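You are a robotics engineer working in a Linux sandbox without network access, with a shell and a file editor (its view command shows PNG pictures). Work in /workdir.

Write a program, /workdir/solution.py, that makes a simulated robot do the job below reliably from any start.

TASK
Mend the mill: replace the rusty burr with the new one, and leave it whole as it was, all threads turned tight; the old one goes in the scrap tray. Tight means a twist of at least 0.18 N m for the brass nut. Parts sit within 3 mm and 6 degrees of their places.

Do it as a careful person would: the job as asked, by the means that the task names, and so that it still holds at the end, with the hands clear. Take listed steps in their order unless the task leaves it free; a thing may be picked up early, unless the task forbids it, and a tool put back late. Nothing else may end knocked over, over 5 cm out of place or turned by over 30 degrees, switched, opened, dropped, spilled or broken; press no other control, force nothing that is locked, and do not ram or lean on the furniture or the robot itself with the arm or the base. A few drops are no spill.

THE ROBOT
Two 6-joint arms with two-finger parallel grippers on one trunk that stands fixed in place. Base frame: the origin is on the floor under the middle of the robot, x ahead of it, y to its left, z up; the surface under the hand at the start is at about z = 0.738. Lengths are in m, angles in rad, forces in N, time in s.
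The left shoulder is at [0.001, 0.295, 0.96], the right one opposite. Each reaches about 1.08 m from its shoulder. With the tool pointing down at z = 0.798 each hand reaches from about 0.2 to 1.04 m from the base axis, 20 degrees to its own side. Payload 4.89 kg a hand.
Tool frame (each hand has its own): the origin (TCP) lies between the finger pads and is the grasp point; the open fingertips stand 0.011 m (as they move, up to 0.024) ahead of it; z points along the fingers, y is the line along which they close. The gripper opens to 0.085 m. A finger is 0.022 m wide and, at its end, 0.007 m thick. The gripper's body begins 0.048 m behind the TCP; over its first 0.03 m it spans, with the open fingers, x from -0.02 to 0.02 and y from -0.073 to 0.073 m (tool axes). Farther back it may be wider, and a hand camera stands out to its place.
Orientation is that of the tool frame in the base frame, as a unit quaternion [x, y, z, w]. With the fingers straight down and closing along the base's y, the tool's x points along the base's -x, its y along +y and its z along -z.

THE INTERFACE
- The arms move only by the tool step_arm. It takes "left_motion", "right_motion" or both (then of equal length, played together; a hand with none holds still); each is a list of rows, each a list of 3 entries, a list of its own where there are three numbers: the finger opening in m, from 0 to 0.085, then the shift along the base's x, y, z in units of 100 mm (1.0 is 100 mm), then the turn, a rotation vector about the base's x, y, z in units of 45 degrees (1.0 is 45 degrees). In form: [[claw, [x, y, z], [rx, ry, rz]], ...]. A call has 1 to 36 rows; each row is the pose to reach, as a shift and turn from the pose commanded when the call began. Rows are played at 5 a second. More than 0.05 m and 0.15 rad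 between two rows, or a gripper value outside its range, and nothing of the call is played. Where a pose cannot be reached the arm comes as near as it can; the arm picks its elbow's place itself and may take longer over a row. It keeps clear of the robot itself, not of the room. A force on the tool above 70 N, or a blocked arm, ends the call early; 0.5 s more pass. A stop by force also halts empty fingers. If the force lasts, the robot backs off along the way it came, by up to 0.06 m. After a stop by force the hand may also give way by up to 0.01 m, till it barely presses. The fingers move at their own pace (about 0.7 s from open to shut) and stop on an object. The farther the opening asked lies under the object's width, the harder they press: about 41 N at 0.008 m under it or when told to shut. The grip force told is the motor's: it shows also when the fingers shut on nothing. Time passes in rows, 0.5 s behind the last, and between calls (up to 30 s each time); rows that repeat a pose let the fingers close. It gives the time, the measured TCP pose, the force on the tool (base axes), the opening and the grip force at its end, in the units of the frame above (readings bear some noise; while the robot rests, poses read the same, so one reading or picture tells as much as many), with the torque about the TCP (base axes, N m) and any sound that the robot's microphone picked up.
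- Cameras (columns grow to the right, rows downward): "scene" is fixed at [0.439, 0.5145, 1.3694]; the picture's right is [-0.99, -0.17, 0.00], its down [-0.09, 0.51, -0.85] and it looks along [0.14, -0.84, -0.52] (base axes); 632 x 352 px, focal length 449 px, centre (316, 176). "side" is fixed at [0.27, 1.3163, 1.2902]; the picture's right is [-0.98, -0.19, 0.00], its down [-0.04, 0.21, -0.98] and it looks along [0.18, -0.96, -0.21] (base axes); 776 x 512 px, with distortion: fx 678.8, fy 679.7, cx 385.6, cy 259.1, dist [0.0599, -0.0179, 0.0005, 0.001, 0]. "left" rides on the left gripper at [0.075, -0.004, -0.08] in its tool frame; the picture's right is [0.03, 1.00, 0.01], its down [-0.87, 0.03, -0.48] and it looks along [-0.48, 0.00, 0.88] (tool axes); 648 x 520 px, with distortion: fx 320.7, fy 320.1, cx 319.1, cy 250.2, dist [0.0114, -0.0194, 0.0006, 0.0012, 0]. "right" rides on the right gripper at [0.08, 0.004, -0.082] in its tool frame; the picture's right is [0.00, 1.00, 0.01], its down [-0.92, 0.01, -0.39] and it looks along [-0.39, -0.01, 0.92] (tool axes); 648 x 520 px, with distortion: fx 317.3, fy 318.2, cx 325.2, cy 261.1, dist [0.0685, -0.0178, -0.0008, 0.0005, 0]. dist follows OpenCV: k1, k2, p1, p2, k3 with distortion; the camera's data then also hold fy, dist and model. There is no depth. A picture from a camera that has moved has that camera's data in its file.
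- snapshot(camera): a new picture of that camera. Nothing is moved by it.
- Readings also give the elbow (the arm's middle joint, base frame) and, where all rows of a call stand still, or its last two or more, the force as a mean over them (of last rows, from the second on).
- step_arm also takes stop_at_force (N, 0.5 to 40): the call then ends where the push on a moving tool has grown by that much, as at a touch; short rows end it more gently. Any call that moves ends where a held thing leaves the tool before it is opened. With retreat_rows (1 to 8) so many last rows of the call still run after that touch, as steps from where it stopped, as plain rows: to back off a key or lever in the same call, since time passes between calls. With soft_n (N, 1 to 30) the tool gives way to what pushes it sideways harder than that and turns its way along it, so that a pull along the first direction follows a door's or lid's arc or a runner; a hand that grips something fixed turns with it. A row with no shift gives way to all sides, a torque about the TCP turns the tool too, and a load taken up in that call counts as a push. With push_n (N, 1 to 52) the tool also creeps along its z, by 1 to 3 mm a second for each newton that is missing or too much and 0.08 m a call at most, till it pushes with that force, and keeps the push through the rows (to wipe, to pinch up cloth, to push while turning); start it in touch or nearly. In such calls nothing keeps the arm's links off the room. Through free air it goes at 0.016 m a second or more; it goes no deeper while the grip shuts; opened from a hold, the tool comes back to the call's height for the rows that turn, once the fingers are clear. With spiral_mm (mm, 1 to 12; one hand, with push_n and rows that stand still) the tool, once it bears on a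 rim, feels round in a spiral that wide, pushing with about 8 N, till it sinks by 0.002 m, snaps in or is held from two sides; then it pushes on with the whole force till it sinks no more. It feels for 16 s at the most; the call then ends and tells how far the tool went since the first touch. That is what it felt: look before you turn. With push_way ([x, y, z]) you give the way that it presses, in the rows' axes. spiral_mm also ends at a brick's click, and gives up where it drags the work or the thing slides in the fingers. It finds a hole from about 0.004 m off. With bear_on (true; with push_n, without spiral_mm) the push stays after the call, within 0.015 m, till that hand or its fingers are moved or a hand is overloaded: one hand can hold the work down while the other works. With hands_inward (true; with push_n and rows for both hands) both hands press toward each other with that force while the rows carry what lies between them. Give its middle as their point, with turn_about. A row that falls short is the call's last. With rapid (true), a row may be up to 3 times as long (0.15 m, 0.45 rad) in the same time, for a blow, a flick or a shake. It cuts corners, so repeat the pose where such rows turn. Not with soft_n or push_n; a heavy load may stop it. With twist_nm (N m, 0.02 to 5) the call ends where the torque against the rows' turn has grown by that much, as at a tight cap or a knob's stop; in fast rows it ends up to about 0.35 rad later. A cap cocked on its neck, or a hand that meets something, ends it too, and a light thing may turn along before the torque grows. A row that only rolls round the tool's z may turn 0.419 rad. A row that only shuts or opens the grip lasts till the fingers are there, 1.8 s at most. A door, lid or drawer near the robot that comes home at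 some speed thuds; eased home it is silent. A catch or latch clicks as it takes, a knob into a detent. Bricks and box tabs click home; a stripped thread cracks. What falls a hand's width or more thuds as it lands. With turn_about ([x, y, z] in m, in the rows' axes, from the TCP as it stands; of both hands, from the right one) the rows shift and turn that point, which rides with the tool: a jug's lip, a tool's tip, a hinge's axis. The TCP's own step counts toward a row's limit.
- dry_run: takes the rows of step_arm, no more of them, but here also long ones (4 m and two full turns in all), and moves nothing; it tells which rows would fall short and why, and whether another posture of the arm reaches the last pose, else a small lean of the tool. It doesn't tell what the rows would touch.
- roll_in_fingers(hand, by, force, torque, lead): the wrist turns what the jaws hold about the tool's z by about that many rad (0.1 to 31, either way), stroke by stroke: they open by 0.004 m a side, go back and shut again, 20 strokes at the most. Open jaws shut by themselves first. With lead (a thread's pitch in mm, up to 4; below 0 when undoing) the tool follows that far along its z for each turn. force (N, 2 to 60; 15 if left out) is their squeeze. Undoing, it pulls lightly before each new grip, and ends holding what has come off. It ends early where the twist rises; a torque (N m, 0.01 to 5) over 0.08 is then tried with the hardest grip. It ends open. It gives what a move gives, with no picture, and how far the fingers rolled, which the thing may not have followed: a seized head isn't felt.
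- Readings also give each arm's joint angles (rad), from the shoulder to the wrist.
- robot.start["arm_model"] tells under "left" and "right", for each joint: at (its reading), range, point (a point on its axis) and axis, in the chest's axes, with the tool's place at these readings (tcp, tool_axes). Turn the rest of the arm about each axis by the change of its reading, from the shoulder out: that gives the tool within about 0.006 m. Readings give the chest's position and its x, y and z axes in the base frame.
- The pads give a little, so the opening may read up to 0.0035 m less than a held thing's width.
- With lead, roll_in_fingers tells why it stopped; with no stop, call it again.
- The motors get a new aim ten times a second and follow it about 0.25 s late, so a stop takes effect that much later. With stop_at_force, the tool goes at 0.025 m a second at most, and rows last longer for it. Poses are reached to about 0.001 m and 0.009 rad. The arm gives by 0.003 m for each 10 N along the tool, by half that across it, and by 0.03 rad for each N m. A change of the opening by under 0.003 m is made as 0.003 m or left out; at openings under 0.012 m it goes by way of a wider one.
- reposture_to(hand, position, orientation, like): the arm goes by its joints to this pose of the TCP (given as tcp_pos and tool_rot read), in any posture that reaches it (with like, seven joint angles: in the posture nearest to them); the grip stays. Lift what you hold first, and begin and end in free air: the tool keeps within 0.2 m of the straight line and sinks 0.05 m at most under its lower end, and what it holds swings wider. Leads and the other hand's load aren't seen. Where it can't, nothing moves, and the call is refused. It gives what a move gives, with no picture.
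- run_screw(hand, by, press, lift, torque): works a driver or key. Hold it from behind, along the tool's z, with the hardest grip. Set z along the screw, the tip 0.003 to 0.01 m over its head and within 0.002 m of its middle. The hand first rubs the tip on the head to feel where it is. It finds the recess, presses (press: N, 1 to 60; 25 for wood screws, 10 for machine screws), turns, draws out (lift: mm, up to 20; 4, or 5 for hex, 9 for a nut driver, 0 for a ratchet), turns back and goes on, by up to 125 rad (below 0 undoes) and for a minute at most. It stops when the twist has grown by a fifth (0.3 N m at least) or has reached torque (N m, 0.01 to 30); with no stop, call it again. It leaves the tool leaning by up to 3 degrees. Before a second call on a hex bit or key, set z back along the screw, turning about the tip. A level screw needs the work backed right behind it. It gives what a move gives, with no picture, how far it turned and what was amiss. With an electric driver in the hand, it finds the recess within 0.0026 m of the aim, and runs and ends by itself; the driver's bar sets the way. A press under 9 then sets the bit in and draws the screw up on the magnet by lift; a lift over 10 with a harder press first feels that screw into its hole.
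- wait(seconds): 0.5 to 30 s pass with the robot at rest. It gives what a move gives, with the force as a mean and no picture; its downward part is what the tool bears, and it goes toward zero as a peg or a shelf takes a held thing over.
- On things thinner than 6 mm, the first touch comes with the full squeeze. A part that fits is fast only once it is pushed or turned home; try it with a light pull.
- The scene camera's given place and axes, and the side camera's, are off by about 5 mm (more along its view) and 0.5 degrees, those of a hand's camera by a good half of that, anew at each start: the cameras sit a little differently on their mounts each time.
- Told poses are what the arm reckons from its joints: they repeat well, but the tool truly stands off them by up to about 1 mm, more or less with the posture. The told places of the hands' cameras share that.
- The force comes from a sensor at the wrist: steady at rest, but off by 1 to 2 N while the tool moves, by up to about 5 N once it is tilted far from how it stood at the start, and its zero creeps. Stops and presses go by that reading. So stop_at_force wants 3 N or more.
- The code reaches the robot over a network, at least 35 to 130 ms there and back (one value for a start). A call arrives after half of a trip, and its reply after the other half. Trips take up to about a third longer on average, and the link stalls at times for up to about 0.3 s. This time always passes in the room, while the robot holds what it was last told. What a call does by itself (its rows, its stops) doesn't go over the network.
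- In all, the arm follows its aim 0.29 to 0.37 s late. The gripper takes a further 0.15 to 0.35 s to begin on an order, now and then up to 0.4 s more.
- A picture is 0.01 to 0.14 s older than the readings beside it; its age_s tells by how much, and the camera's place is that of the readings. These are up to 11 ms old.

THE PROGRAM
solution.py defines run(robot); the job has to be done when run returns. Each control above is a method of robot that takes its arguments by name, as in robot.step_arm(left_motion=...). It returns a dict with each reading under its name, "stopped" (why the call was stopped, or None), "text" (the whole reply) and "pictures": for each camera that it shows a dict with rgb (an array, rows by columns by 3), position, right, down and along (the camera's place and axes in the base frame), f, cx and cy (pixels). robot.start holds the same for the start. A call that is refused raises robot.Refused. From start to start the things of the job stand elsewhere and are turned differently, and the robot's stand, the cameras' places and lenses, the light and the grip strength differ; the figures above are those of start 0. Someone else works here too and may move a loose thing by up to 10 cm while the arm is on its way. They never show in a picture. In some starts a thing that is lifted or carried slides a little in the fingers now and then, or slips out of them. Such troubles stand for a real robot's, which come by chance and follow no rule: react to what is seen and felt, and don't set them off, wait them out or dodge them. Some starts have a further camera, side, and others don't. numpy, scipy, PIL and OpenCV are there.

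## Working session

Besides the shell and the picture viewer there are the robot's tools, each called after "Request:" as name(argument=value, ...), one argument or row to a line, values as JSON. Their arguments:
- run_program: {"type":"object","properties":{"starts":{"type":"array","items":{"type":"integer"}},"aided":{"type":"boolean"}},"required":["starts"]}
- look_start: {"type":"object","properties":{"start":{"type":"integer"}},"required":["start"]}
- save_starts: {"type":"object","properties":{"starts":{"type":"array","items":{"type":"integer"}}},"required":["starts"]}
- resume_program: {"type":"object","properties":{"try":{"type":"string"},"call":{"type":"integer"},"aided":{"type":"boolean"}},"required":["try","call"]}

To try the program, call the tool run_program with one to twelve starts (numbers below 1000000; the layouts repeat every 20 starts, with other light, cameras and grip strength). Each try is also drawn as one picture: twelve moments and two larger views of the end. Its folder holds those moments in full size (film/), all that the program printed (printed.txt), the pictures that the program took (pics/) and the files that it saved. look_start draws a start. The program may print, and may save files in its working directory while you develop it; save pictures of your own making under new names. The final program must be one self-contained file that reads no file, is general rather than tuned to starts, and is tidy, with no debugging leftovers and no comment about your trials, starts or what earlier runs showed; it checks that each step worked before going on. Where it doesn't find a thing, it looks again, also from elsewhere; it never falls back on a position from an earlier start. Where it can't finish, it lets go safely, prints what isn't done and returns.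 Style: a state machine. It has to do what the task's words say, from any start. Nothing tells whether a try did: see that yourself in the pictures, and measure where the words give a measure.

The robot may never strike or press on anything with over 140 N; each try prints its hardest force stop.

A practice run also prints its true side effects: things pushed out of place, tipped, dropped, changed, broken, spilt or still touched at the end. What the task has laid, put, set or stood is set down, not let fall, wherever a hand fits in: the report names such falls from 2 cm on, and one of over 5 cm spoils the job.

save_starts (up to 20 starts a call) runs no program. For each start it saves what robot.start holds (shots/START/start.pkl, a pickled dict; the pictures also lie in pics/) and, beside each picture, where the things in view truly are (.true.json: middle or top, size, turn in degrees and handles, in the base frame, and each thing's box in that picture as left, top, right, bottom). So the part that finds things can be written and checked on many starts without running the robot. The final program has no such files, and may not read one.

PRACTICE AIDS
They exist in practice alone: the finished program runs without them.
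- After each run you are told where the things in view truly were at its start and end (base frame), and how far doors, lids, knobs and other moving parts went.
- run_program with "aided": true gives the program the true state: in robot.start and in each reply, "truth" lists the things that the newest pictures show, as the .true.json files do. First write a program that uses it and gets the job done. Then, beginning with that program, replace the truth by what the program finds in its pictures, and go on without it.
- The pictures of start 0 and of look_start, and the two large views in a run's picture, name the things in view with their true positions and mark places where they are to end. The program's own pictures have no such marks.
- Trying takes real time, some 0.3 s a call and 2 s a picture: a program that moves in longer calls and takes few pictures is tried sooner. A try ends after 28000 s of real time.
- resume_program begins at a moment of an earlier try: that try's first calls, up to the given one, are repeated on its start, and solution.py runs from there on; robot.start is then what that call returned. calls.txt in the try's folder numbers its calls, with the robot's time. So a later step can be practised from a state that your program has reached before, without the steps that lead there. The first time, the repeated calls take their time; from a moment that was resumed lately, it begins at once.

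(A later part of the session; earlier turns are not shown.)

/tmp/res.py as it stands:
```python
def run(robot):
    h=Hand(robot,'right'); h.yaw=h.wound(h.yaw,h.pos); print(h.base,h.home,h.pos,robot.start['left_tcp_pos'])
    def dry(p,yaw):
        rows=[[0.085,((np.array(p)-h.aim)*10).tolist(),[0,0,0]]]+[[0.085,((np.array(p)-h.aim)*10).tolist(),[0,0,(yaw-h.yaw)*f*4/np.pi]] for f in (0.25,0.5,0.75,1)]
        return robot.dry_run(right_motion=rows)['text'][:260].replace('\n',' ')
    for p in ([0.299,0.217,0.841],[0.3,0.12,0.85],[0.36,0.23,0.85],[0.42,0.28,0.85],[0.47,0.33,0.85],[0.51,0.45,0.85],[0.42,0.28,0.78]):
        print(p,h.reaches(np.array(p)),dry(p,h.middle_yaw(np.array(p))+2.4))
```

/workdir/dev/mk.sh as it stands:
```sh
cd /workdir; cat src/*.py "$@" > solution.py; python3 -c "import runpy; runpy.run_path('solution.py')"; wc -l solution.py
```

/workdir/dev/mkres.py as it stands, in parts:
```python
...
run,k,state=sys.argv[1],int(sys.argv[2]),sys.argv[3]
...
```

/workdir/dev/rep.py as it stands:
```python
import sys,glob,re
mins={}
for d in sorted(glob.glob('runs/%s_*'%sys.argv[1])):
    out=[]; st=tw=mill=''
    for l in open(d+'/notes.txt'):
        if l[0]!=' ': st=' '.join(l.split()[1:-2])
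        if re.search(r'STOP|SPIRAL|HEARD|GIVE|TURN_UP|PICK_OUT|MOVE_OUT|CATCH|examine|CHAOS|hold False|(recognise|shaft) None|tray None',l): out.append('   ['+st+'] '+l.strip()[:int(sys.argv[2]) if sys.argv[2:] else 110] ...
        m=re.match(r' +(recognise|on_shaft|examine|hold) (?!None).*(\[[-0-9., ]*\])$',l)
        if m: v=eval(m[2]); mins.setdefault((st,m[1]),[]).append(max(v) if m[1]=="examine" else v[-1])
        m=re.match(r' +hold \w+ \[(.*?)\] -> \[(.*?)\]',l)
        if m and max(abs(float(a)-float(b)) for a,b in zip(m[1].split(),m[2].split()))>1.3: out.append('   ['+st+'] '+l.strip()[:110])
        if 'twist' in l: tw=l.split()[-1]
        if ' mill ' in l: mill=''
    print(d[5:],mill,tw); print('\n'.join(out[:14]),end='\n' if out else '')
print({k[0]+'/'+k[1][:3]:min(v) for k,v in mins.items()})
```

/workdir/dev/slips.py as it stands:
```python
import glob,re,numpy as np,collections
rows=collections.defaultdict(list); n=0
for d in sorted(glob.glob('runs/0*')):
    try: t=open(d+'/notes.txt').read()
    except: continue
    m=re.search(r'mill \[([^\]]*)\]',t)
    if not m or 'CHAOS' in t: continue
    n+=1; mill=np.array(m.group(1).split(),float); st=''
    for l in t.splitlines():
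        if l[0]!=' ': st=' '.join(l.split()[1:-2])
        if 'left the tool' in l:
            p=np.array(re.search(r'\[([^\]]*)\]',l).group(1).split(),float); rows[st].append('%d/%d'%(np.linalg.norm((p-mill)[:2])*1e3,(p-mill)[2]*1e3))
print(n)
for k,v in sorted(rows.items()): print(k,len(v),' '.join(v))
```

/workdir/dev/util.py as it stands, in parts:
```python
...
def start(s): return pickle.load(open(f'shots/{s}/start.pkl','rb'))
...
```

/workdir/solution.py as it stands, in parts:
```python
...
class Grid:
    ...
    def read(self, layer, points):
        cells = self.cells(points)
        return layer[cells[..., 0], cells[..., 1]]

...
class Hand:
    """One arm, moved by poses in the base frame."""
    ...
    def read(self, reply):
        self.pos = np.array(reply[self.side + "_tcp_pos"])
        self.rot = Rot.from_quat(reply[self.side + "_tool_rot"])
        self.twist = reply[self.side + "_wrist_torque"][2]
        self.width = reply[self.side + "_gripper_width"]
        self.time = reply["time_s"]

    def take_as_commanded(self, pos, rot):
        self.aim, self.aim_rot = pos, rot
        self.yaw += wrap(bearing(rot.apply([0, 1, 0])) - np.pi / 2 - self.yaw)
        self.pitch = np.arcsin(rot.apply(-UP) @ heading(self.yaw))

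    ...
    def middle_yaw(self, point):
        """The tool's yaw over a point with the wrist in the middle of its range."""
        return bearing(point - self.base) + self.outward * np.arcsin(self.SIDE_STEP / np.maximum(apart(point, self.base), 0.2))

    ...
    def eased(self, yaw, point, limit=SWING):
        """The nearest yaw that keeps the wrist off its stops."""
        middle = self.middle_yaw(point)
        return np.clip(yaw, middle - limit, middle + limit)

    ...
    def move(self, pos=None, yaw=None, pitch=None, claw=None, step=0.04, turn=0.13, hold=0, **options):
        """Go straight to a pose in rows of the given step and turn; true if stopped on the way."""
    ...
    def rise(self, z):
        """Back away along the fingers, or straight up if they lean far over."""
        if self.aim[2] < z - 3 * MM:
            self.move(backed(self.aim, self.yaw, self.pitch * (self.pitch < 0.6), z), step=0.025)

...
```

```bash
cd /workdir && sed -n 275,530p src/g_job.py
```

```text
    def find_mill(self):
        """Look for the brass hopper, and take its crank's direction as the mill's."""
        self.left.fly(self.left.home, 0, 0)
        views = [View(picture) for picture in self.robot.start["pictures"].values()]
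        for y in (-0.1, 0.15, -0.35):
            views.append(self.look_from(np.array([0.5, y, ROUGH_TABLE + 0.39]), 0))
            for _, spot in spots(views, brass, ROUGH_TABLE + 0.12, 0.045, (0.6, 0), 0.5)[:3]:
                view = self.look_from(at(spot - (0.02, 0, 0), ROUGH_TABLE + 0.36), 0)
                bowl = Body(HOPPER, at(spot, ROUGH_TABLE + BOX_HEIGHT * MM), spin(0))
                bowl = search([view], [replace(bowl, unit=size * MM) for size in (0.92, 0.96, 1, 1.04, 1.08)], sideways(0.03, MM))
                cranks = [replace(bowl, shape=CRANK, pos=bowl.world(HANDLE.seat * UP), rot=spin(turn))
                          for turn in np.radians(range(0, 360, 2))]
                crank = search([view], cranks, sideways(MM, MM))
                bowl = replace(bowl, rot=crank.rot)
                if score([view], bowl, [crank]) > 0.2 and score([view], crank) > 0.15:
                    self.mill = replace(bowl, shape=BOX)
                    return self.measure_mill
        raise Trouble("it is not to be seen")

    def measure_mill(self):
        """Fit the mill and the camera's mount to pictures from all round, and feel for its height."""
        def build(numbers):
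            x, y, z, yaw, unit, slack, sag, play = numbers
            self.mill = Body(BOX, np.array([x, y, z]), spin(yaw), unit)
            crank = self.seat(HANDLE).moved(turn=self.mill.rot.apply([0, sag, play]))
            return [self.seat(BOWL), crank, self.seat(CAP).moved(slack * UP), self.mill]

        def heighten(by):
            numbers[2] += by
            hand.mount[:3] += by * views[0].axes @ UP
            return build(numbers)

        hand, views = self.right, []
        numbers = np.r_[self.mill.pos, self.mill.yaw, self.mill.unit, 0, 0, 0]
        for looks in (HIGH_LOOKS, CLOSE_LOOKS):
            views += self.look_at_mill(looks)
            numbers = adjust(views, build, numbers, [0.02, 0.02, 0.02, 0.1, 0.05 * MM, 2 * MM, 0.05, 0.05])
            bodies = heighten(-hand.mount[:3] @ views[0].axes @ UP)  # pictures cannot tell the camera's height
            if min(score(views, body, bodies) for body in bodies[:3]) < SEEN:
                self.mill = None
                raise Trouble("the pictures of it do not agree")
        top = bodies[2].world(NUT_HEIGHT * UP) + TIP * UP
        hand.fly(top + 0.02 * UP, hand.middle_yaw(top), claw=0.0)
        if not hand.feel(top - 0.015 * UP, force=5, step=MM):
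            raise Trouble("the fingers did not meet the nut")
        self.where = dict(zip(WORN[1:], heighten(hand.pos[2] - top[2])))
        self.where[RUSTY] = self.seat(RUSTY)
        return self.map_table

    def map_table(self):
        """Find the bare parts of the table, the tray and the new burr."""
        self.map = TableMap(self.mill, self.table)
        views = list(self.overviews())
        self.tray = self.see_tray(views, self.mill.pos)
        if not self.tray:
            raise Trouble("the scrap tray is not to be seen")
        self.map.outline([self.mill.pos, self.tray.pos])
        self.part, standing = NEW, NEW.lies[0]
        sightings = self.sightings(standing, views, at(self.mill.pos, self.table), 0.5)
        agreement, burr = best_of(self.match_lie(standing, views, spot) for _, spot in sightings[:6])
        if agreement < SEEN:
            return self.find_part
        self.where[NEW] = burr
        return self.choose

    # ------------------------------------------------------------ states: choosing and fetching

    def choose(self):
        """Take the mill apart down to the rusty burr, scrap that, put strays right, and build the mill up again."""
        loose = self.loose_parts()
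        strays = [part for part in loose if part in self.where and self.on_mill(self.where[part].middle)]
        if self.due_off in self.stack:
            self.part = max(self.stack[-1:] + strays, key=lambda part: self.where[part].top)
            return self.unscrew if self.part is self.stack[-1] is CAP else self.pick
        self.due_off = None
        for self.part in loose:
            if self.part not in self.where:
                return self.find_part
        if not loose:
            self.part = CAP
            return self.inspect if self.tight else self.screw
        self.part = (strays + loose)[0]
        return self.pick

    def use(self, hand):
        """Change hands; a camera is fitted to the mill before its first use."""
        if hand is not self.hand:
            self.go_home()
            self.hand = hand
        if not hand.mount.any():
            views = self.look_at_mill(HIGH_LOOKS + CLOSE_LOOKS)
            adjust(views, lambda _: [self.mill] + [self.where[part] for part in self.stack], [], [])

    def hands_for(self, point):
        return [hand for hand in (self.right, self.left) if hand.reaches(at(point, self.cruise(self.part) + 0.01))]

    def use_hand_for(self, point):
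        if not self.hands_for(point):
            raise Trouble("it is out of reach")
        self.use(self.hands_for(point)[0])

    def proper_grips(self, body):
        """The grips by which a standing part goes onto the shaft, or a toppled one is stood up."""
        part = self.part
        if body.tilt < TOPPLED:
            return [Grip(self.grip_point(body), body.yaw + turn, 0, part.neck * body.unit) for turn in part.grip_turns]
        tips = body.world(part.waist * UP)
        tips[2] = max(tips[2] - 8 * MM, body.bottom + 5 * MM)
        yaws = [bearing(-body.axis)] if body.tilt < 2.9 else ANY_TURN
        return [Grip(tips - attitude(yaw, LEAN_IN).apply(TIP * UP), yaw, LEAN_IN, part.girth * body.unit) for yaw in yaws]

    def rough_grips(self, body):
        """Grips across the part's middle from any side and at any lean, good enough to get it out of a tight place."""
        def section(yaw):
            between = around[abs(around @ heading(yaw)) < 11 * MM]
            return between @ heading(yaw + np.pi / 2), between[:, 2]

        grips, around = [], body.hull - body.middle
        for yaw in self.proper_grips(body)[0].yaw + np.array(ANY_TURN):
            across, heights = section(yaw)
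            if np.ptp(across) < 0.05:
                skew = max(np.ptp(across) - np.ptp(section(yaw + turn)[0]) for turn in (-0.3, 0, 0.3))
                foot = body.middle + heading(yaw + np.pi / 2) * (across.min() + across.max()) / 2 + heights.min() * UP
                for pitch in (0, -0.25, 0.25, -0.45, 0.45):
                    tips = foot + (1.5 + 11 * abs(np.sin(pitch))) * MM * UP
                    grips.append(Grip(tips - attitude(yaw, pitch).apply(TIP * UP), yaw, pitch, np.ptp(across), skew))
        return grips

    def best_grip(self, body, grips, margin):
        """The grip with most room for the hand, if possible one that the wrist can bring onto the mill, and that room."""
        hand, best = self.hand, (-np.inf, None, -np.inf)
        for grip in grips:
            grip = grip._replace(yaw=hand.wound(grip.yaw, grip.tcp))
            tcp, yaw, pitch, width, skew = grip
            here = abs(yaw - hand.middle_yaw(tcp))
            there = abs(self.fitting_yaw(yaw - body.yaw, self.mill.pos) - hand.middle_yaw(self.mill.pos))
            room = min(self.clearance(tcp, yaw, pitch, width + margin), 0.03)
            misses = sum(apart(tcp, old.tcp) < 5 * MM and abs(yaw - old.yaw) < 0.3 for old in self.missed)
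            room -= misses * (abs(room) / 2 + 2 * MM)
            merit = min(room, 0.005 + room / 4) - 0.3 * MM * here - 0.01 * (there > hand.SWING) - 0.02 * abs(pitch) - 3 * skew
            wrist = at(backed(tcp, yaw, pitch, self.cruise() + hand.TOOL_LENGTH), self.cruise())
            if max(here, abs(yaw - hand.middle_yaw(wrist))) < hand.RANGE and hand.reaches(wrist) and merit > best[0]:
                best = merit, grip, room
        return best[1:]

    def grip_point(self, body):
        return body.world(self.part.grip * UP) + TIP * UP

    def straddle(self, grip, margin):
        """Come down around the part, looking on the way whether it is still there."""
        hand, part = self.hand, self.part
        body, (tcp, yaw, pitch, width, _) = self.where[part], grip
        self.travel(backed(tcp, yaw, pitch, self.cruise()), yaw, pitch, claw=width + margin)
        for height, radius in ((0.05, 0.012), (0.025, 0.003)) if part not in self.stack else ():
            if hand.feel(backed(tcp, yaw, pitch, tcp[2] + height), force=10, step=0.005):
                raise Trouble("the hand met something")
            seen = self.recognise(hand.look(), body, radius, np.linspace(-0.4, 0.4, 9))
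            if not seen:
                raise Trouble("it is no longer where it was")
            if part.grip_turns == ANY_TURN and not body.on_side:
                tcp = tcp + seen.pos - body.pos
            else:
                tcp, yaw = seen.world(body.local(tcp)), yaw + (seen.rot * body.rot.inv()).as_rotvec()[2]
            body = self.where[part] = seen
            hand.fly(backed(tcp, yaw, pitch, hand.aim[2]), yaw)
        if hand.feel(tcp, force=10, step=0.004):
            if hand.pos[2] > tcp[2] + 2.5 * MM:
                raise Trouble("the fingers met something")
            hand.move(hand.pos + MM * UP)
        if part not in self.stack and not self.recognise(hand.look(), body, 0.002):
            raise Trouble("it is not between the fingers")

    def take(self, grip, margin, slack):
        self.missed.append(grip)
        self.straddle(grip, margin)
        self.hand.grip(grip.width, slack)
        self.note_hold(self.where[self.part])
        self.missed.clear()

    def pick(self):
        """Take the part for whatever comes next with it."""
        part, body = self.part, self.where[self.part]
        self.use_hand_for(body.pos)
        hand = self.hand
        grip, room = self.best_grip(body, self.proper_grips(body), 0.018)
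        if on_knob(body) or room < MM and part not in self.stack:
            return self.pick_out
        self.take(grip, 0.018, 2.5 * MM)
        if body.tilt > TOPPLED:
            return self.turn_up
        turned = self.fitting_yaw(hand.yaw - self.held().yaw, self.mill.pos) - hand.middle_yaw(self.mill.pos)
        fitting = self.is_next(part) and abs(turned) < hand.SWING
        if part in self.stack:
            self.draw_off()
        if hand is self.left:
            return self.park
        return self.scrap if part is RUSTY else self.fit if fitting else self.park

    def pick_out(self):
        """Take a hemmed-in part by any grip; if there is none, move its neighbour away first."""
        body = self.where[self.part]
        grip, room = self.best_grip(body, self.rough_grips(body), 0.01)
        gaps = {part: apart(other.hull, body.middle).min() for part, other in self.where.items()
                if part in self.loose_parts() and part is not self.part}
        if room < 0 and min(gaps.values(), default=1) < 0.05:
            self.part = min(gaps, key=gaps.get)
            return self.pick
        if not grip:
            raise Trouble("there is no room for the fingers")
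        self.take(grip, 0.01, 9 * MM)
        return self.move_out

    def catch(self):
        """Go ahead of a part that is moving over the table, and take it as it comes by."""
        hand, (seen_at, velocity) = self.hand, self.drift
        for lead in range(18, 60, 6):
            body = self.where[self.part].moved(lead * velocity)
            grip, room = self.best_grip(body, self.rough_grips(body), 0.024)
            if room > MM and self.map.read(self.map.top, body.pos):
                tcp, yaw, pitch, width, _ = grip
                self.travel(backed(tcp, yaw, pitch, self.cruise()), yaw, pitch, claw=width + 0.024)
                if hand.feel(backed(tcp, yaw, pitch, tcp[2] + 0.03), force=10, step=0.005):
                    break
                hand.wait_until(seen_at + lead - 3)
                hand.feel(tcp, force=10, step=0.005)
                hand.grip(width, 9 * MM)
                self.note_hold(body)
                return self.turn_up
        raise Trouble("it is moving where the fingers cannot follow")

    def draw_off(self):
        """Lift the held part until it is clear of the shaft."""
        hand = self.hand
        if hand.feel(hand.aim + (self.level(SHAFT_TIP + 6) - self.held().pos[2]) * UP, force=20, step=0.004):
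            raise Trouble("it sticks on the shaft")
        self.stack = [part for part in self.stack if part is not self.part]

    def unscrew(self):
        """Undo the nut stroke by stroke until a light pull lifts it."""
        self.use(self.right)
        hand, width = self.hand, CAP.neck * self.mill.unit
        middle, seated = hand.middle_yaw(self.mill.pos), self.grip_point(self.seat(CAP))
        self.tight = False
        self.straddle(Grip(self.grip_point(self.where[CAP]), middle - hand.SWING, 0, width), 0.012)
        rise = self.where[CAP].pos[2] - self.level(CAP.seat)
        for _ in range(12):
            hand.grip(width)
            rise = min(rise + LEAD, 9 * MM)
            hand.move(seated + rise * UP)
            hand.move(yaw=middle + hand.SWING, turn=0.3)
            self.note_hold(self.seat(CAP).moved(rise * UP))
            if rise > 6.5 * MM and not hand.move(hand.aim + 0.01 * UP, step=MM, stop_at_force=6):
                self.stack.remove(CAP)
                return self.park
            hand.release(0.01)
            hand.move(seated + rise * UP)
```

```bash
cd /workdir && python3 dev/rep.py 030 | cut -c1-300 | head -80; cat dev/trace.py; cat dev/chaos2.py
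```

```text
030_start21  0.44
   [PARK crank] HEARD thud 224.9
   [PARK crank] CHAOS at [ 23. -13. 146.] 0.0009994964199930975
   [FIND_PART crank] on_shaft None [0.1]
   [FIND_PART crank] examine [ 0.8315 -0.2368  0.7566] yaw -133.8 tilt 80.0 [0.15, 0.07, 0.52, 0.12, 0.24, 0.22, 0.56]
   [SCRAP rusty burr] HEARD thud 320.0
   [SCRAP rusty burr] CHAOS at [239.  37. 167.] -0.00027843470110341364
   [FIND_PART rusty burr] examine [ 0.6626 -0.367   0.7511] yaw -30.6 tilt 8.6 [0.24, -0.13, 0.15, 0.41]
   [PARK new burr] HEARD thud 435.9
   [PARK new burr] CHAOS at [-225.   51.  166.] -0.001996210397529298
   [FIND_PART new burr] examine [0.8052 0.1903 0.7416] yaw 16.7 tilt 88.8 [-0.07, -0.17, -0.01, -0.02, -0.08, -0.02, 0.08]
   [FIND_PART new burr] examine [0.6964 0.054  0.7442] yaw -174.8 tilt 127.1 [-0.06, -0.08, -0.1, -0.35, -0.13, -0.03, 0.1]
   [FIND_PART new burr] examine [ 0.3936 -0.0201  0.7666] yaw 1.9 tilt 107.5 [0.01, 0.0, 0.13, -0.03, 0.03, 0.02, -0.08]
   [FIND_PART new burr] examine [ 0.7588 -0.1819  0.7837] yaw -160.7 tilt 180.0 [0.09, -0.13, -0.06, 0.02, 0.19, 0.2]
   [FIND_PART new burr] examine [0.6829 0.3422 0.7463] yaw 9.7 tilt 0.0 [0.27, -0.06, 0.08, -0.0, 0.02, 0.01, 0.28]
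030_start22  
   [PARK crank] HEARD thud 208.4
   [PARK crank] CHAOS at [ -6.   2. 147.] 0.0
   [FIND_PART crank] on_shaft None [0.17]
   [FIND_PART crank] examine [ 0.5334 -0.4389  0.7586] yaw 116.3 tilt 167.3 [0.14, 0.12, 0.02, 0.17, 0.14, 0.32, 0.45]
   [PARK hopper] CHAOS at [-18.  -2. 190.] -7.359053173093522e-05
   [FIND_PART hopper] on_shaft None [0.06]
   [FIND_PART hopper] examine [ 0.4749 -0.0613  0.8385] yaw -55.9 tilt 65.5 [0.05, 0.07, 0.09]
   [FIND_PART hopper] examine [0.5903 0.0009 0.7629] yaw 44.8 tilt 67.5 [0.01, 0.04, 0.02]
   [FIND_PART hopper] examine [ 0.4767 -0.0586  0.8393] yaw -64.3 tilt 67.5 [0.05, 0.07, 0.04]
   [FIND_PART hopper] examine None None
   [FIND_PART hopper] examine [0.589  0.0053 0.7629] yaw 40.0 tilt 67.5 [0.04, 0.04, 0.03]
   [FIND_PART hopper] examine [ 0.5058 -0.1065  0.8151] yaw -79.0 tilt 0.0 [0.07, 0.04, 0.07]
   [FIND_PART hopper] examine None None
   [FIND_PART hopper] examine [0.6294 0.015  0.7386] yaw 63.8 tilt 0.0 [0.04, 0.03]
030_start23  
   [PARK crank] HEARD thud 234.4
   [PARK crank] CHAOS at [ -9.   0. 147.] -0.0020144935520191353
   [FIND_PART crank] on_shaft None [0.17]
   [FIND_PART crank] examine [ 0.4768 -0.0153  0.8293] yaw 12.4 tilt 80.0 [0.0, 0.04, -0.06, -0.06, 0.13, 0.01, -0.03, 0.03, 0.03, 
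   [FIND_PART crank] examine [ 0.5832 -0.0136  0.8193] yaw -92.1 tilt 0.0 [0.04, 0.0, -0.05, 0.03, 0.04, -0.04, -0.08, 0.01, -0.01,
   [FIND_PART crank] examine [ 0.5505 -0.5085  0.755 ] yaw -145.2 tilt 80.0 [0.13, 0.15, 0.5, 0.14, 0.3, 0.21, 0.57]
   [SCRAP rusty burr] HEARD thud 431.2
   [SCRAP rusty burr] CHAOS at [265.  57. 167.] -0.002187053376326031
   [FIND_PART rusty burr] examine [ 0.4731 -0.2292  0.7647] yaw 9.2 tilt 107.5 [0.31, 0.11, 0.22, 0.32, 0.08, 0.16, 0.18]
   [FIND_PART rusty burr] examine [ 0.5055 -0.0788  0.8554] yaw 166.6 tilt 180.0 [0.01, -0.03, 0.02, -0.09, 0.06, -0.0, 0.02]
   [FIND_PART rusty burr] examine [ 0.5018 -0.1105  0.839 ] yaw 110.1 tilt 107.5 [-0.04, 0.03, 0.05, 0.12, -0.04, -0.01, -0.03]
   [FIND_PART rusty burr] examine [ 0.5674 -0.0897  0.8118] yaw 33.3 tilt 16.3 [-0.04, -0.0, -0.08, -0.02, -0.06, -0.04, 0.01]
   [FIND_PART rusty burr] examine [ 0.5718 -0.0211  0.839 ] yaw 37.2 tilt 107.5 [-0.04, -0.07, -0.05, 0.14, -0.08, -0.03, 0.14]
   [FIND_PART rusty burr] examine [ 0.5743 -0.0195  0.839 ] yaw 46.1 tilt 107.5 [-0.03, -0.0, 0.02, 0.12, -0.02, -0.01, 0.15]
030_start24  0.15
   [PARK brass nut] HEARD thud 192.2
   [PARK brass nut] STOP 192.2 [0.4702 0.3111 0.9748] stopped in row 21 (right hand): the held thing left the tool; the commanded 
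   [FIND_PART brass nut] examine [0.5048 0.3178 0.7521] yaw 20.7 tilt 46.0 [0.21, 0.27, 0.29, 0.29, 0.25, 0.34, 0.5, 0.7, 0.34, 0.69, 0
   [CATCH brass nut] 214 CATCH brass nut cpu 10
   [TURN_UP brass nut] 237 TURN_UP brass nut cpu 10
   [FIND_PART brass nut] examine [ 0.6747 -0.3471  0.759 ] yaw 35.1 tilt 90.0 [0.29, 0.57, 0.29, 0.33, 0.62]
   [PARK hopper] CHAOS at [ 15.   5. 189.] 0.0006131481753004985
   [FIND_PART hopper] on_shaft None [0.24]
   [FIND_PART hopper] examine [0.5653 0.146  0.8324] yaw -36.2 tilt 15.1 [0.28, 0.63]
   [FIT hopper] CHAOS at [ -8.  28. 189.] 0.00017411100534198758
   [FIND_PART hopper] on_shaft None [0.07]
   [FIND_PART hopper] examine None None
   [FIND_PART hopper] examine None None
   [FIND_PART hopper] examine [ 0.6859 -0.3549  0.7465] yaw 45.2 tilt 0.0 [0.03, 0.03, 0.02]
030_start25  
   [PARK brass nut] HEARD thud 186.4
   [PARK brass nut] CHAOS at [-20. -10. 145.] -0.0029986281053631094
   [RECOVER brass nut] HEARD thud 188.2
   [FIND_PART brass nut] on_shaft None [0.04]
   [FIND_PART brass nut] examine None None
   [FIND_PART brass nut] examine None [-0.14, -0.14, -0.08, -0.05, -0.08]
   [FIND_PART brass nut] examine [0.7003 0.108  0.8084] yaw -0.0 tilt 0.0 [0.14, -0.15, 0.09, 0.06, -0.01]
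   [PARK hopper] HEARD thud 416.7
   [PARK hopper] CHAOS at [ 32.  -1. 190.] -0.0007697759046505448
   [FIND_PART hopper] on_shaft None [0.04]
   [FIND_PART hopper] examine [ 0.8156 -0.3055  0.7576] yaw -105.3 tilt 67.5 [0.06, 0.1, 0.06]
   [FIND_PART hopper] examine None None
   [FIND_PART hopper] examine [ 0.7872 -0.3823  0.7576] yaw 74.4 tilt 67.5 [0.08, 0.1, 0.11]
   [FIND_PART hopper] examine [ 0.7854 -0.3816  0.7556] yaw 71.1 tilt 65.3 [0.07, 0.09, 0.12]
030_start26  
   [SCRAP rusty burr] HEARD thud 291.6
   [SCRAP rusty burr] CHAOS at [292.  39. 167.] 0.002026794888403507
   [FIND_PART rusty burr] examine [ 0.608  -0.5323  0.745 ] yaw 24.5 tilt 0.1 [0.32, 0.1, 0.09, 0.58]
   [FIT new burr] HEARD thud 384.5


# ---- development trace
import pickle, time, functools
np.set_printoptions(suppress=True,linewidth=200,precision=4)
def note(*a):
    with open('notes.txt','a') as f: print(*a,file=f)
LOG=[]; CUR={}
def B(b): return 'None' if b is None else '%s yaw %.1f tilt %.1f'%(b.pos.round(4),np.degrees(b.yaw if abs(b.axis[2])>0.9 else bearing(b.axis)),np.degrees(np.arccos(np.clip(b.axis[2],-1,1))))
def pk(b): return None if b is None else (b.pos,b.rot.as_quat(),b.unit)
def dump(J): return dict(mill=pk(J.mill),tray=J.tray and (pk(J.tray),np.ptp(J.tray.shape.bounds,axis=0)[:2]*MM),stack=[p.name for p in J.stack],where={p.name:pk(b) for p,b in J.where.items()},part=J.part and J.part.name,hold=pk(J.hold),scrapped=J.scrapped,tight=J.tight)
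def _wrap(cls,name,after=None,before=None):
    f=getattr(cls,name)
    @functools.wraps(f)
    def g(self,*a,**k):
        if before: before(self,*a,**k)
        r=f(self,*a,**k)
        if after: after(self,r,*a,**k)
        return r
    setattr(cls,name,g)
def _look(h,v):
    J=CUR['job']; LOG.append(dict(side=h.side,pos=h.pos,rot=h.rot.as_quat(),w=h.width,mount=h.mount.copy(),state=CUR.get('state'),t=CUR['t'],truth=CUR.get('truth'),job=dump(J)))
    pickle.dump(LOG,open('log.pkl','wb')); note('    look',len(LOG)-1)
    if J.map is not None: pickle.dump((at(J.map.points[200,200],J.map.z),J.map.seen,J.map.bare,J.map.taken),open('maps.pkl','wb'))
def _read(h,r,reply):
    CUR['t']=reply['time_s']; CUR['F']=reply[h.side+'_force']
    if reply.get('heard'): note('    HEARD',reply['heard'],reply['time_s'])
    s=reply['stopped']
    if s and not any(w in s for w in ('as much as was asked','torque grew')): note('    STOP',reply['time_s'],h.pos,s[:110])
_wrap(Hand,'look',_look); _wrap(Hand,'read',_read)
_wrap(Hand,'feel',lambda h,r,p,**k: note('    feel',r,((h.pos-p)*1e3).round(1),CUR['F']))
_wrap(Hand,'spiral',lambda h,r: note('    SPIRAL',h.pos))
_wrap(Hand,'release',None,lambda h,*a: abs(h.twist)>0.1 and note('    twist',h.twist))
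_score=score
def score(*a,**k):
    r=_score(*a,**k); CUR.setdefault('sc',[]).append(round(float(r),2)); return r
for n in ('recognise','on_shaft','examine'): _wrap(Job,n,lambda J,r,*a,n=n,**k: note('   ',n,B(r[1] if n=='examine' else r),CUR.pop('sc',None)),lambda J,*a,**k: CUR.pop('sc',None))
_wrap(Job,'see_tray',lambda J,r,*a: note('    tray',B(r)))
_wrap(Job,'check_hold',lambda J,r: note('    hold',r,CUR['h0'],'->',(J.hold.pos*1e3).round(1),B(J.held()),CUR.pop('sc',None)),lambda J: CUR.update(h0=(J.hold.pos*1e3).round(1)))
_wrap(Job,'best_grip',lambda J,r,b,g,m: r[0] and note('    grip',r[0].tcp,'yaw %.0f pitch %.2f w %.1f room %.1f'%(np.degrees(r[0].yaw),r[0].pitch,r[0].width*1e3,r[1]*1e3),'ROUGH'*(m<0.015)))
_wrap(Hand,'grip',lambda h,r,*a,**k: CUR['state'][:4]=='pick' and note('    width',h.width))
_wrap(Job,'turning_place',lambda J,r,roll,pitch: note('    turning at',r[0],'%.2f'%(r[1]-J.hand.middle_yaw(r[0])),'gap %.3f'%J.clearance(r[0]+0.03*UP,r[1],pitch,0.06)))
def _state(n):
    def f(J):
        CUR.update(job=J,state=n); note('%.0f'%CUR['t'],n.upper(),J.part and J.part.name,'cpu %.0f'%time.process_time())
        if n=='map_table': note('    mill',B(J.mill),round(J.mill.unit*1e3,4),'table %.4f'%J.table,(J.right.mount*1e3).round(1),CUR.pop('sc',None))
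    return f
for n in 'find_mill measure_mill map_table pick unscrew park scrap check_scrap fit check_fit screw inspect recover find_part turn_up catch move_out pick_out fish_out give_up'.split():
    if hasattr(Job,n): _wrap(Job,n,None,_state(n))

# ---- development: practise recovery by letting parts fall
class _Proxy:
    def __init__(s,r): s.r=r
    def __getattr__(s,n): return getattr(s.r,n)
    def snapshot(s,**k):
        r=s.r.snapshot(**k); CUR['truth']={t['name']:t for t in r.get('truth',[]) if 'centre' in t}; return r
def run(robot):
    CUR['rng']=np.random.default_rng(int(abs(robot.start['right_tcp_pos'][1])*1e6)+SEED); CUR['done']=set()
    Job(_Proxy(robot)).run()
SEED=1; PROB={'new burr':0.6,'rusty burr':0.5,'hopper':0.45,'crank':0.4,'brass nut':0.35}
_travel=Job.travel
def travel(J,point,yaw,pitch=0.0,claw=None):
    h=J.hand; rng=CUR['rng']; key=(CUR.get('state'),J and J.part)
    if h.holding and key[0] in ('park','fit','scrap') and key not in CUR['done']:
        CUR['done'].add(key)
        if rng.random()<PROB[J.part.name]:
            a=at(h.aim,point[2]); b=at(point,a[2]); u=(b-a)/np.linalg.norm(b-a); d=rng.uniform(0.004,0.035)
            p=b-d*u if key[0]=='fit' or key[0]=='scrap' and rng.random()<0.5 else a+d*u
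            _travel(J,p,yaw if key[0]=='fit' else h.yaw)
            h.claw=h.width+0.008; h.holding=False
            try: h.play([(h.aim,h.aim_rot) for i in range(4)])
            except Trouble: pass
            note('    CHAOS at',J.mill.local(h.pos).round(),h.pitch); raise Trouble('chaos')
    return _travel(J,point,yaw,pitch,claw)
Job.travel=travel
def _truth(J,r,*a):
    r=r[1]
    t=(CUR.get('truth') or {}).get({'crank':'iron crank'}.get(J.part.name,J.part.name))
    if t: note('    TRUTH',t['centre'],'tilt',t['tilt'],'foot %.0f'%((t['foot_top_z'][0]-J.table)*1e3),'local',J.mill.local(np.array(t['centre'])).round(),'err',r and ((r.middle-t['centre'])*1e3).round())
_wrap(Job,'examine',_truth)
TRIES=7
```

```bash
cd /workdir && ls runs | tail -8; cat runs/030_start26/printed.txt | head -30; grep -n "RECOVER\|TURN_UP" runs/030_start26/notes.txt | head -20; tail -70 runs/030_start26/notes.txt | grep -v "look" | cut -c1-260
```

```text
028_start25
029_start23
030_start21
030_start22
030_start23
030_start24
030_start25
030_start26
scrap, rusty burr: chaos
fit, new burr: chaos
pick, hopper: it is no longer where it was
fit, brass nut: it slipped out of the fingers
turn_up, brass nut: it slipped out of the fingers
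recover, brass nut: the arm fell short
recover, brass nut: the arm fell short
recover, brass nut: the arm fell short
recover, brass nut: the arm fell short
recover, brass nut: the arm fell short
recover, brass nut: the arm fell short
The hand could not be taken away: the arm fell short
Not finished: the brass nut is not on the mill; the nut has not been tightened.
55:292 RECOVER rusty burr cpu 7
100:384 RECOVER new burr cpu 11
134:465 RECOVER hopper cpu 14
195:601 RECOVER brass nut cpu 25
215:648 TURN_UP brass nut cpu 27
218:663 RECOVER brass nut cpu 29
219:666 RECOVER brass nut cpu 29
220:670 RECOVER brass nut cpu 29
221:674 RECOVER brass nut cpu 29
222:677 RECOVER brass nut cpu 29
223:681 RECOVER brass nut cpu 29
    hold True [ 0.2 -0.5 73.1] -> [ 0.1  0.1 73.1] [ 0.6295 -0.2274  0.9219] yaw -101.8 tilt 0.0 [0.58, 0.02]
    feel False [ 0.3 -0.3  2.3] [0.6, -0.9, -2.7]
537 CHECK_FIT hopper cpu 21
    on_shaft [ 0.6301 -0.2275  0.8173] yaw -101.7 tilt 0.0 [0.66]
538 PICK crank cpu 22
    grip [ 0.7812 -0.071   0.7705] yaw -10 pitch 0.00 w 21.4 room 30.0 
    feel False [0.  0.3 0.5] [0.9, -0.1, 0.0]
    recognise [ 0.7813 -0.0712  0.7405] yaw -98.6 tilt 0.0 [0.59]
    feel False [ 0.1  0.1 -0.3] [0.5, -0.8, 0.0]
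    recognise [ 0.7811 -0.0713  0.7405] yaw -98.6 tilt 0.0 [0.6]
    feel False [-0.1  0.1  0.3] [0.9, -0.2, 0.6]
    recognise [ 0.7812 -0.0711  0.7405] yaw -98.6 tilt 0.0 [0.59]
    width 0.0215
560 FIT crank cpu 22
    hold True [-0.2 -0.  30.2] -> [-0.1  0.  30.2] [ 0.6299 -0.2272  0.922 ] yaw -101.4 tilt 0.0 [0.56, 0.01]
    feel False [0.3 0.4 1.5] [-0.1, -1.1, 3.5]
574 CHECK_FIT crank cpu 22
    on_shaft [ 0.6301 -0.2275  0.8865] yaw -101.2 tilt 3.7 [0.53]
576 PICK brass nut cpu 25
    grip [ 0.674  -0.0431  0.7681] yaw 13 pitch 0.00 w 25.5 room 30.0 
    feel False [0.3 0.  0.8] [0.4, -0.7, 0.4]
    recognise [ 0.6742 -0.0434  0.7405] yaw 167.2 tilt 0.0 [0.68]
    feel False [ 0.  -0.5  0.2] [0.8, -0.4, 0.0]
    recognise [ 0.6739 -0.0434  0.7405] yaw -165.4 tilt 0.0 [0.7]
    feel False [-0.2 -0.5 -0.3] [0.6, -0.8, 0.1]
    recognise [ 0.6739 -0.0434  0.7405] yaw -138.8 tilt 0.0 [0.7]
    width 0.0254
598 FIT brass nut cpu 25
    HEARD thud 600.9
    STOP 600.9 [ 0.6737 -0.0442  0.9671] stopped in row 8 (right hand): the held thing left the tool; the commanded pose is now the measured one
601 RECOVER brass nut cpu 25
603 FIND_PART brass nut cpu 25
    examine [ 0.6719 -0.0426  0.7461] yaw 148.3 tilt 46.0 [0.29, 0.37, 0.57, 0.31, 0.6]
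    TRUTH [0.667, -0.039, 0.752] tilt 45 foot -6 local [-185.   -2.  -63.] err [-0. -0.  0.]
622 PICK brass nut cpu 27
    grip [ 0.6585 -0.0342  0.7707] yaw -32 pitch -0.26 w 25.5 room 30.0 
    feel False [ 0.2 -0.2  0.1] [1.4, -0.5, 0.7]
    recognise [ 0.6726 -0.0426  0.7461] yaw 147.4 tilt 46.0 [0.67]
    feel False [-0.3 -0.6 -0.2] [1.3, -0.8, 0.6]
    recognise [ 0.6721 -0.0427  0.7461] yaw 146.2 tilt 46.0 [0.65]
    feel False [ 0.  -0.8  0. ] [1.6, 0.0, 0.0]
    recognise [ 0.6724 -0.0428  0.7461] yaw 148.4 tilt 46.0 [0.66]
    width 0.025
648 TURN_UP brass nut cpu 27
    turning at [0.7101 0.0125 0.7405] 0.70 gap 0.058
    STOP 663.2 [0.7103 0.012  0.7808] stopped in row 14 (right hand): the held thing left the tool; the commanded pose is now the measured one
663 RECOVER brass nut cpu 29
666 RECOVER brass nut cpu 29
670 RECOVER brass nut cpu 29
674 RECOVER brass nut cpu 29
677 RECOVER brass nut cpu 29
681 RECOVER brass nut cpu 29
684 GIVE_UP brass nut cpu 29
```

```bash
cd /workdir && ls runs/030_start26 runs/030_start26/film | head -40; tail -28 runs/030_start26/calls.txt | cut -c1-420
```

```text
runs/030_start26:
calls.txt
film
film.png
log.pkl
maps.pkl
notes.txt
pics
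printed.txt
solution.py

runs/030_start26/film:
00_0s.png
01_30s.png
02_70s.png
03_94s.png
04_118s.png
05_149s.png
06_214s.png
07_271s.png
08_338s.png
09_421s.png
10_590s.png
11_687s.png
312 645.8 s snapshot
313 648.2 s step_arm
314 651.6 s step_arm
315 655.1 s step_arm
316 656.6 s step_arm
317 659.9 s step_arm
318 663.2 s step_arm
319 664.5 s step_arm
320 665.4 s step_arm
321 666.5 s step_arm
322 668.7 s step_arm
323 669.6 s step_arm
324 670.5 s step_arm
325 672.5 s step_arm
326 673.4 s step_arm
327 674.3 s step_arm
328 675.6 s step_arm
329 676.5 s step_arm
330 677.4 s step_arm
331 678.8 s step_arm
332 679.7 s step_arm
333 680.6 s step_arm
334 681.9 s step_arm
335 682.8 s step_arm
336 683.8 s step_arm
337 685.1 s step_arm
338 686.0 s step_arm
339 686.9 s step_arm
```

```bash
cd /workdir && cat dev/mkres.py; cat > /tmp/probe.py <<'E'

class P:
    def __init__(s,r): s.r=r
    def __getattr__(s,n): return getattr(s.r,n)
    def step_arm(s,**k):
        r=s.r.step_arm(**k); m=k.get('right_motion'); print(len(m),m[-1],'\n   ',r['right_tcp_pos'],r['right_tool_rot'],r['right_joint angles'],r['stopped'], [l for l in r['text'].split('\n') if not l.startswith(('left','right','chest','time'))]); return r
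def run(robot):
    print(robot.start['right_tcp_pos'],robot.start['right_tool_rot'],robot.start['right_joint angles'])
    import pickle
    h=Hand.__new__(Hand); h.robot=P(robot); h.side='right'; h.outward=-1; h.base=np.array([0.001,-0.295,0.96]); h.yaw=h.pitch=0.; h.holding=False; h.read(robot.start); h.take_as_commanded(h.pos,h.rot); h.claw=0.006
    print(h.yaw,h.pitch,h.middle_yaw(h.pos))
    try:
        h.move(claw=0.02,hold=2)
        h.move(yaw=h.eased(h.yaw,h.aim,h.RANGE))
        h.rise(0.96)
    except Trouble as t: print(t)
E
cat src/[a-f]*.py /tmp/probe.py > solution.py
```

```text
import sys,pickle,base64,zlib,subprocess,glob
# mkres.py run look state : solution.py that goes on from that look
run,k,state=sys.argv[1],int(sys.argv[2]),sys.argv[3]
L=pickle.load(open(f'runs/{run}/log.pkl','rb')); M=pickle.load(open(f'runs/{run}/maps.pkl','rb'))
blob=base64.b64encode(zlib.compress(pickle.dumps((L[k],M)))).decode()
open('/tmp/res.py','w').write('''
import base64,zlib
def run(robot):
    l,M=pickle.loads(zlib.decompress(base64.b64decode(%r)))
    PARTS={p.name:p for p in WORN+[NEW]}
    def unpk(t,shape): return None if t is None else Body(shape,t[0],Rot.from_quat(t[1]),t[2])
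    J=Job(robot); d=l['job']; J.mill=unpk(d['mill'],BOX); t=d['tray']; J.tray=unpk(t[0],tray_walls(*t[1])); J.stack=[PARTS[n] for n in d['stack']]
    J.where={PARTS[n]:unpk(b,PARTS[n].shape) for n,b in d['where'].items()}; J.part=PARTS.get(d['part']); J.hold=J.part and unpk(d['hold'],J.part.shape); J.scrapped=d['scrapped']
    J.hand=getattr(J,l['side']); J.hand.mount=l['mount']; J.hand.yaw=J.hand.wound(J.hand.yaw,J.hand.pos)
    J.map=TableMap(J.mill,J.table)
    if len(M)==3: J.map.seen=J.map.bare=np.pad(M[0],50)
    else: J.map.seen,J.map.bare,J.map.taken=M[1:]
    J.map.front=J.map.depth[J.map.bare&(abs(J.map.across)<0.1)].min(initial=0); J.map.outline([J.mill.pos,J.tray.pos])
    J.find_mill=J.%s; J.run()
'''%(blob,state))
subprocess.run(['sh','dev/mk.sh','dev/trace.py','/tmp/res.py']+sys.argv[4:])
c=[l.split()[0] for l in open(f'runs/{run}/calls.txt') if 'snapshot' in l]; print('call',c[k],L[k]['t'])
```

Request:
resume_program(
  try="030_start26",
  call=318,
)

```text
start 26: the program ran to its end; ended at 667 s after 3 calls; force stops 0; side effects: mill old burr was dropped, not set down; picture: runs/031_start26/film.png
truly, at the start (base frame, m): new burr middle [0.573, 0.068, 0.759], turned 95.0 degrees; hopper middle [0.63, -0.228, 0.851], turned -102.0 degrees; iron crank middle [0.621, -0.271, 0.905], turned -102.0 degrees; brass nut middle [0.63, -0.228, 0.908], turned -102.0 degrees; rusty burr middle [0.63, -0.228, 0.836], turned -102.0 degrees; scrap tray top [0.606, -0.544, 0.745], turned -98.0 degrees; scrap tray middle [0.606, -0.544, 0.755], turned -98.0 degrees
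truly, at the end (base frame, m): new burr middle [0.63, -0.228, 0.836], turned 138.0 degrees; hopper middle [0.63, -0.228, 0.851], turned -102.0 degrees; iron crank middle [0.621, -0.272, 0.903], turned -102.0 degrees; brass nut middle [0.712, 0.028, 0.753], turned 167.0 degrees; rusty burr middle [0.608, -0.545, 0.763], turned -117.0 degrees; scrap tray top [0.606, -0.544, 0.745], turned -98.0 degrees; coffee bean bag middle [1.058, 0.045, 0.844], turned -103.0 degrees; coffee bean bag middle [1.122, 0.171, 0.844], turned -98.0 degrees
[0.7104, 0.0121, 0.7809] [-0.511, 0.817, -0.141, -0.226] [0.506, 1.25, 0.0, 0.478, 1.272, 1.869, -0.543]
1.1176987799404463 0.5393850870425744 0.23563082332856655
3 [0.02, [0.0, 0.0, 0.0], [-0.0003222959332532259, -0.00066196019542487, -1.7669748476531884e-17]] 
    [0.7104, 0.0121, 0.7809] [-0.511, 0.817, -0.141, -0.226] [0.506, 1.25, 0.0, 0.48, 1.272, 1.869, -0.543] None []
1 [0.02, [0.0, 0.0, 0.0], [-2.473764752249401e-16, 1.4135798584282295e-16, 2.827159716856459e-16]] 
    [0.7104, 0.0121, 0.7809] [-0.511, 0.817, -0.141, -0.226] [0.506, 1.25, 0.0, 0.48, 1.272, 1.869, -0.543] None []
9 [0.02, [0.4693066954412872, 0.9639040390372546, 1.7909999999999993], [0.0, 0.0, 0.0]] 
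    [0.7199, 0.0323, 0.8204] [-0.512, 0.817, -0.141, -0.223] [0.52, 1.419, 0.0, 0.03, 0.995, 1.864, -0.531] None []
the arm fell short
```

```bash
cd /workdir && python3 dev/slips.py 2>&1 | tail -60 | cut -c1-200; for s in 22 23 24 25; do echo == $s; grep -n "hopper" -A0 runs/030_start$s/notes.txt | tail -1; awk '/FIND_PART hopper/{f=1} f&&/TRUTH/' runs/030_start$s/notes.txt | cut -c1-120 | uniq -w 50 | head -8; done
```

```text
60
FIT brass nut 3 211/147 206/56 207/44
FIT crank 11 232/100 71/147 172/39 270/150 185/148 199/71 324/77 0/145 174/97 129/72 329/34
FIT hopper 3 206/107 206/102 316/102
FIT new burr 9 210/72 69/167 222/158 8/167 219/103 35/169 81/170 34/173 156/168
PARK brass nut 5 103/147 192/142 142/145 190/-7 213/-8
PARK crank 10 158/-4 215/-19 191/33 193/-2 255/94 0/150 0/149 3/147 202/-7 154/149
PARK hopper 2 287/38 189/38
PICK crank 1 353/-46
PICK hopper 3 0/114 0/140 0/131
PICK rusty burr 3 0/74 0/136 0/63
SCRAP rusty burr 1 255/169
TURN_UP brass nut 3 402/172 408/154 401/-23
TURN_UP crank 2 198/177 280/178
== 22
219:913 GIVE_UP hopper cpu 141
    TRUTH [0.51, -0.109, 0.877] tilt 40 foot 81 local [-14.  -7.  60.] err [-18.  22. -24.]
    TRUTH [0.524, -0.11, 0.877] tilt 39 foot 81 local [-15.   7.  60.] err [ 105.  125. -104.]
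    TRUTH [0.525, -0.111, 0.877] tilt 39 foot 81 local [-14.   8.  60.] err [  3.   1. -28.]
== 23
373:1358 GIVE_UP hopper cpu 192
    TRUTH [0.496, 0.106, 0.781] tilt 68 foot -33 local [-151.  -49.  -38.] err [-0.  0.  0.]
== 24
166:691 GIVE_UP hopper cpu 38
    TRUTH [0.574, 0.146, 0.866] tilt 15 foot 70 local [ 0. 12. 40.] err [ 0. -0. -0.]
    TRUTH [0.713, 0.205, 0.784] tilt 160 foot -18 local [-22. 154. -38.] err None
== 25
168:776 GIVE_UP hopper cpu 57
    TRUTH [0.794, -0.355, 0.768] tilt 180 foot 1 local [506.  43. -40.] err [13. 20.  2.]
```

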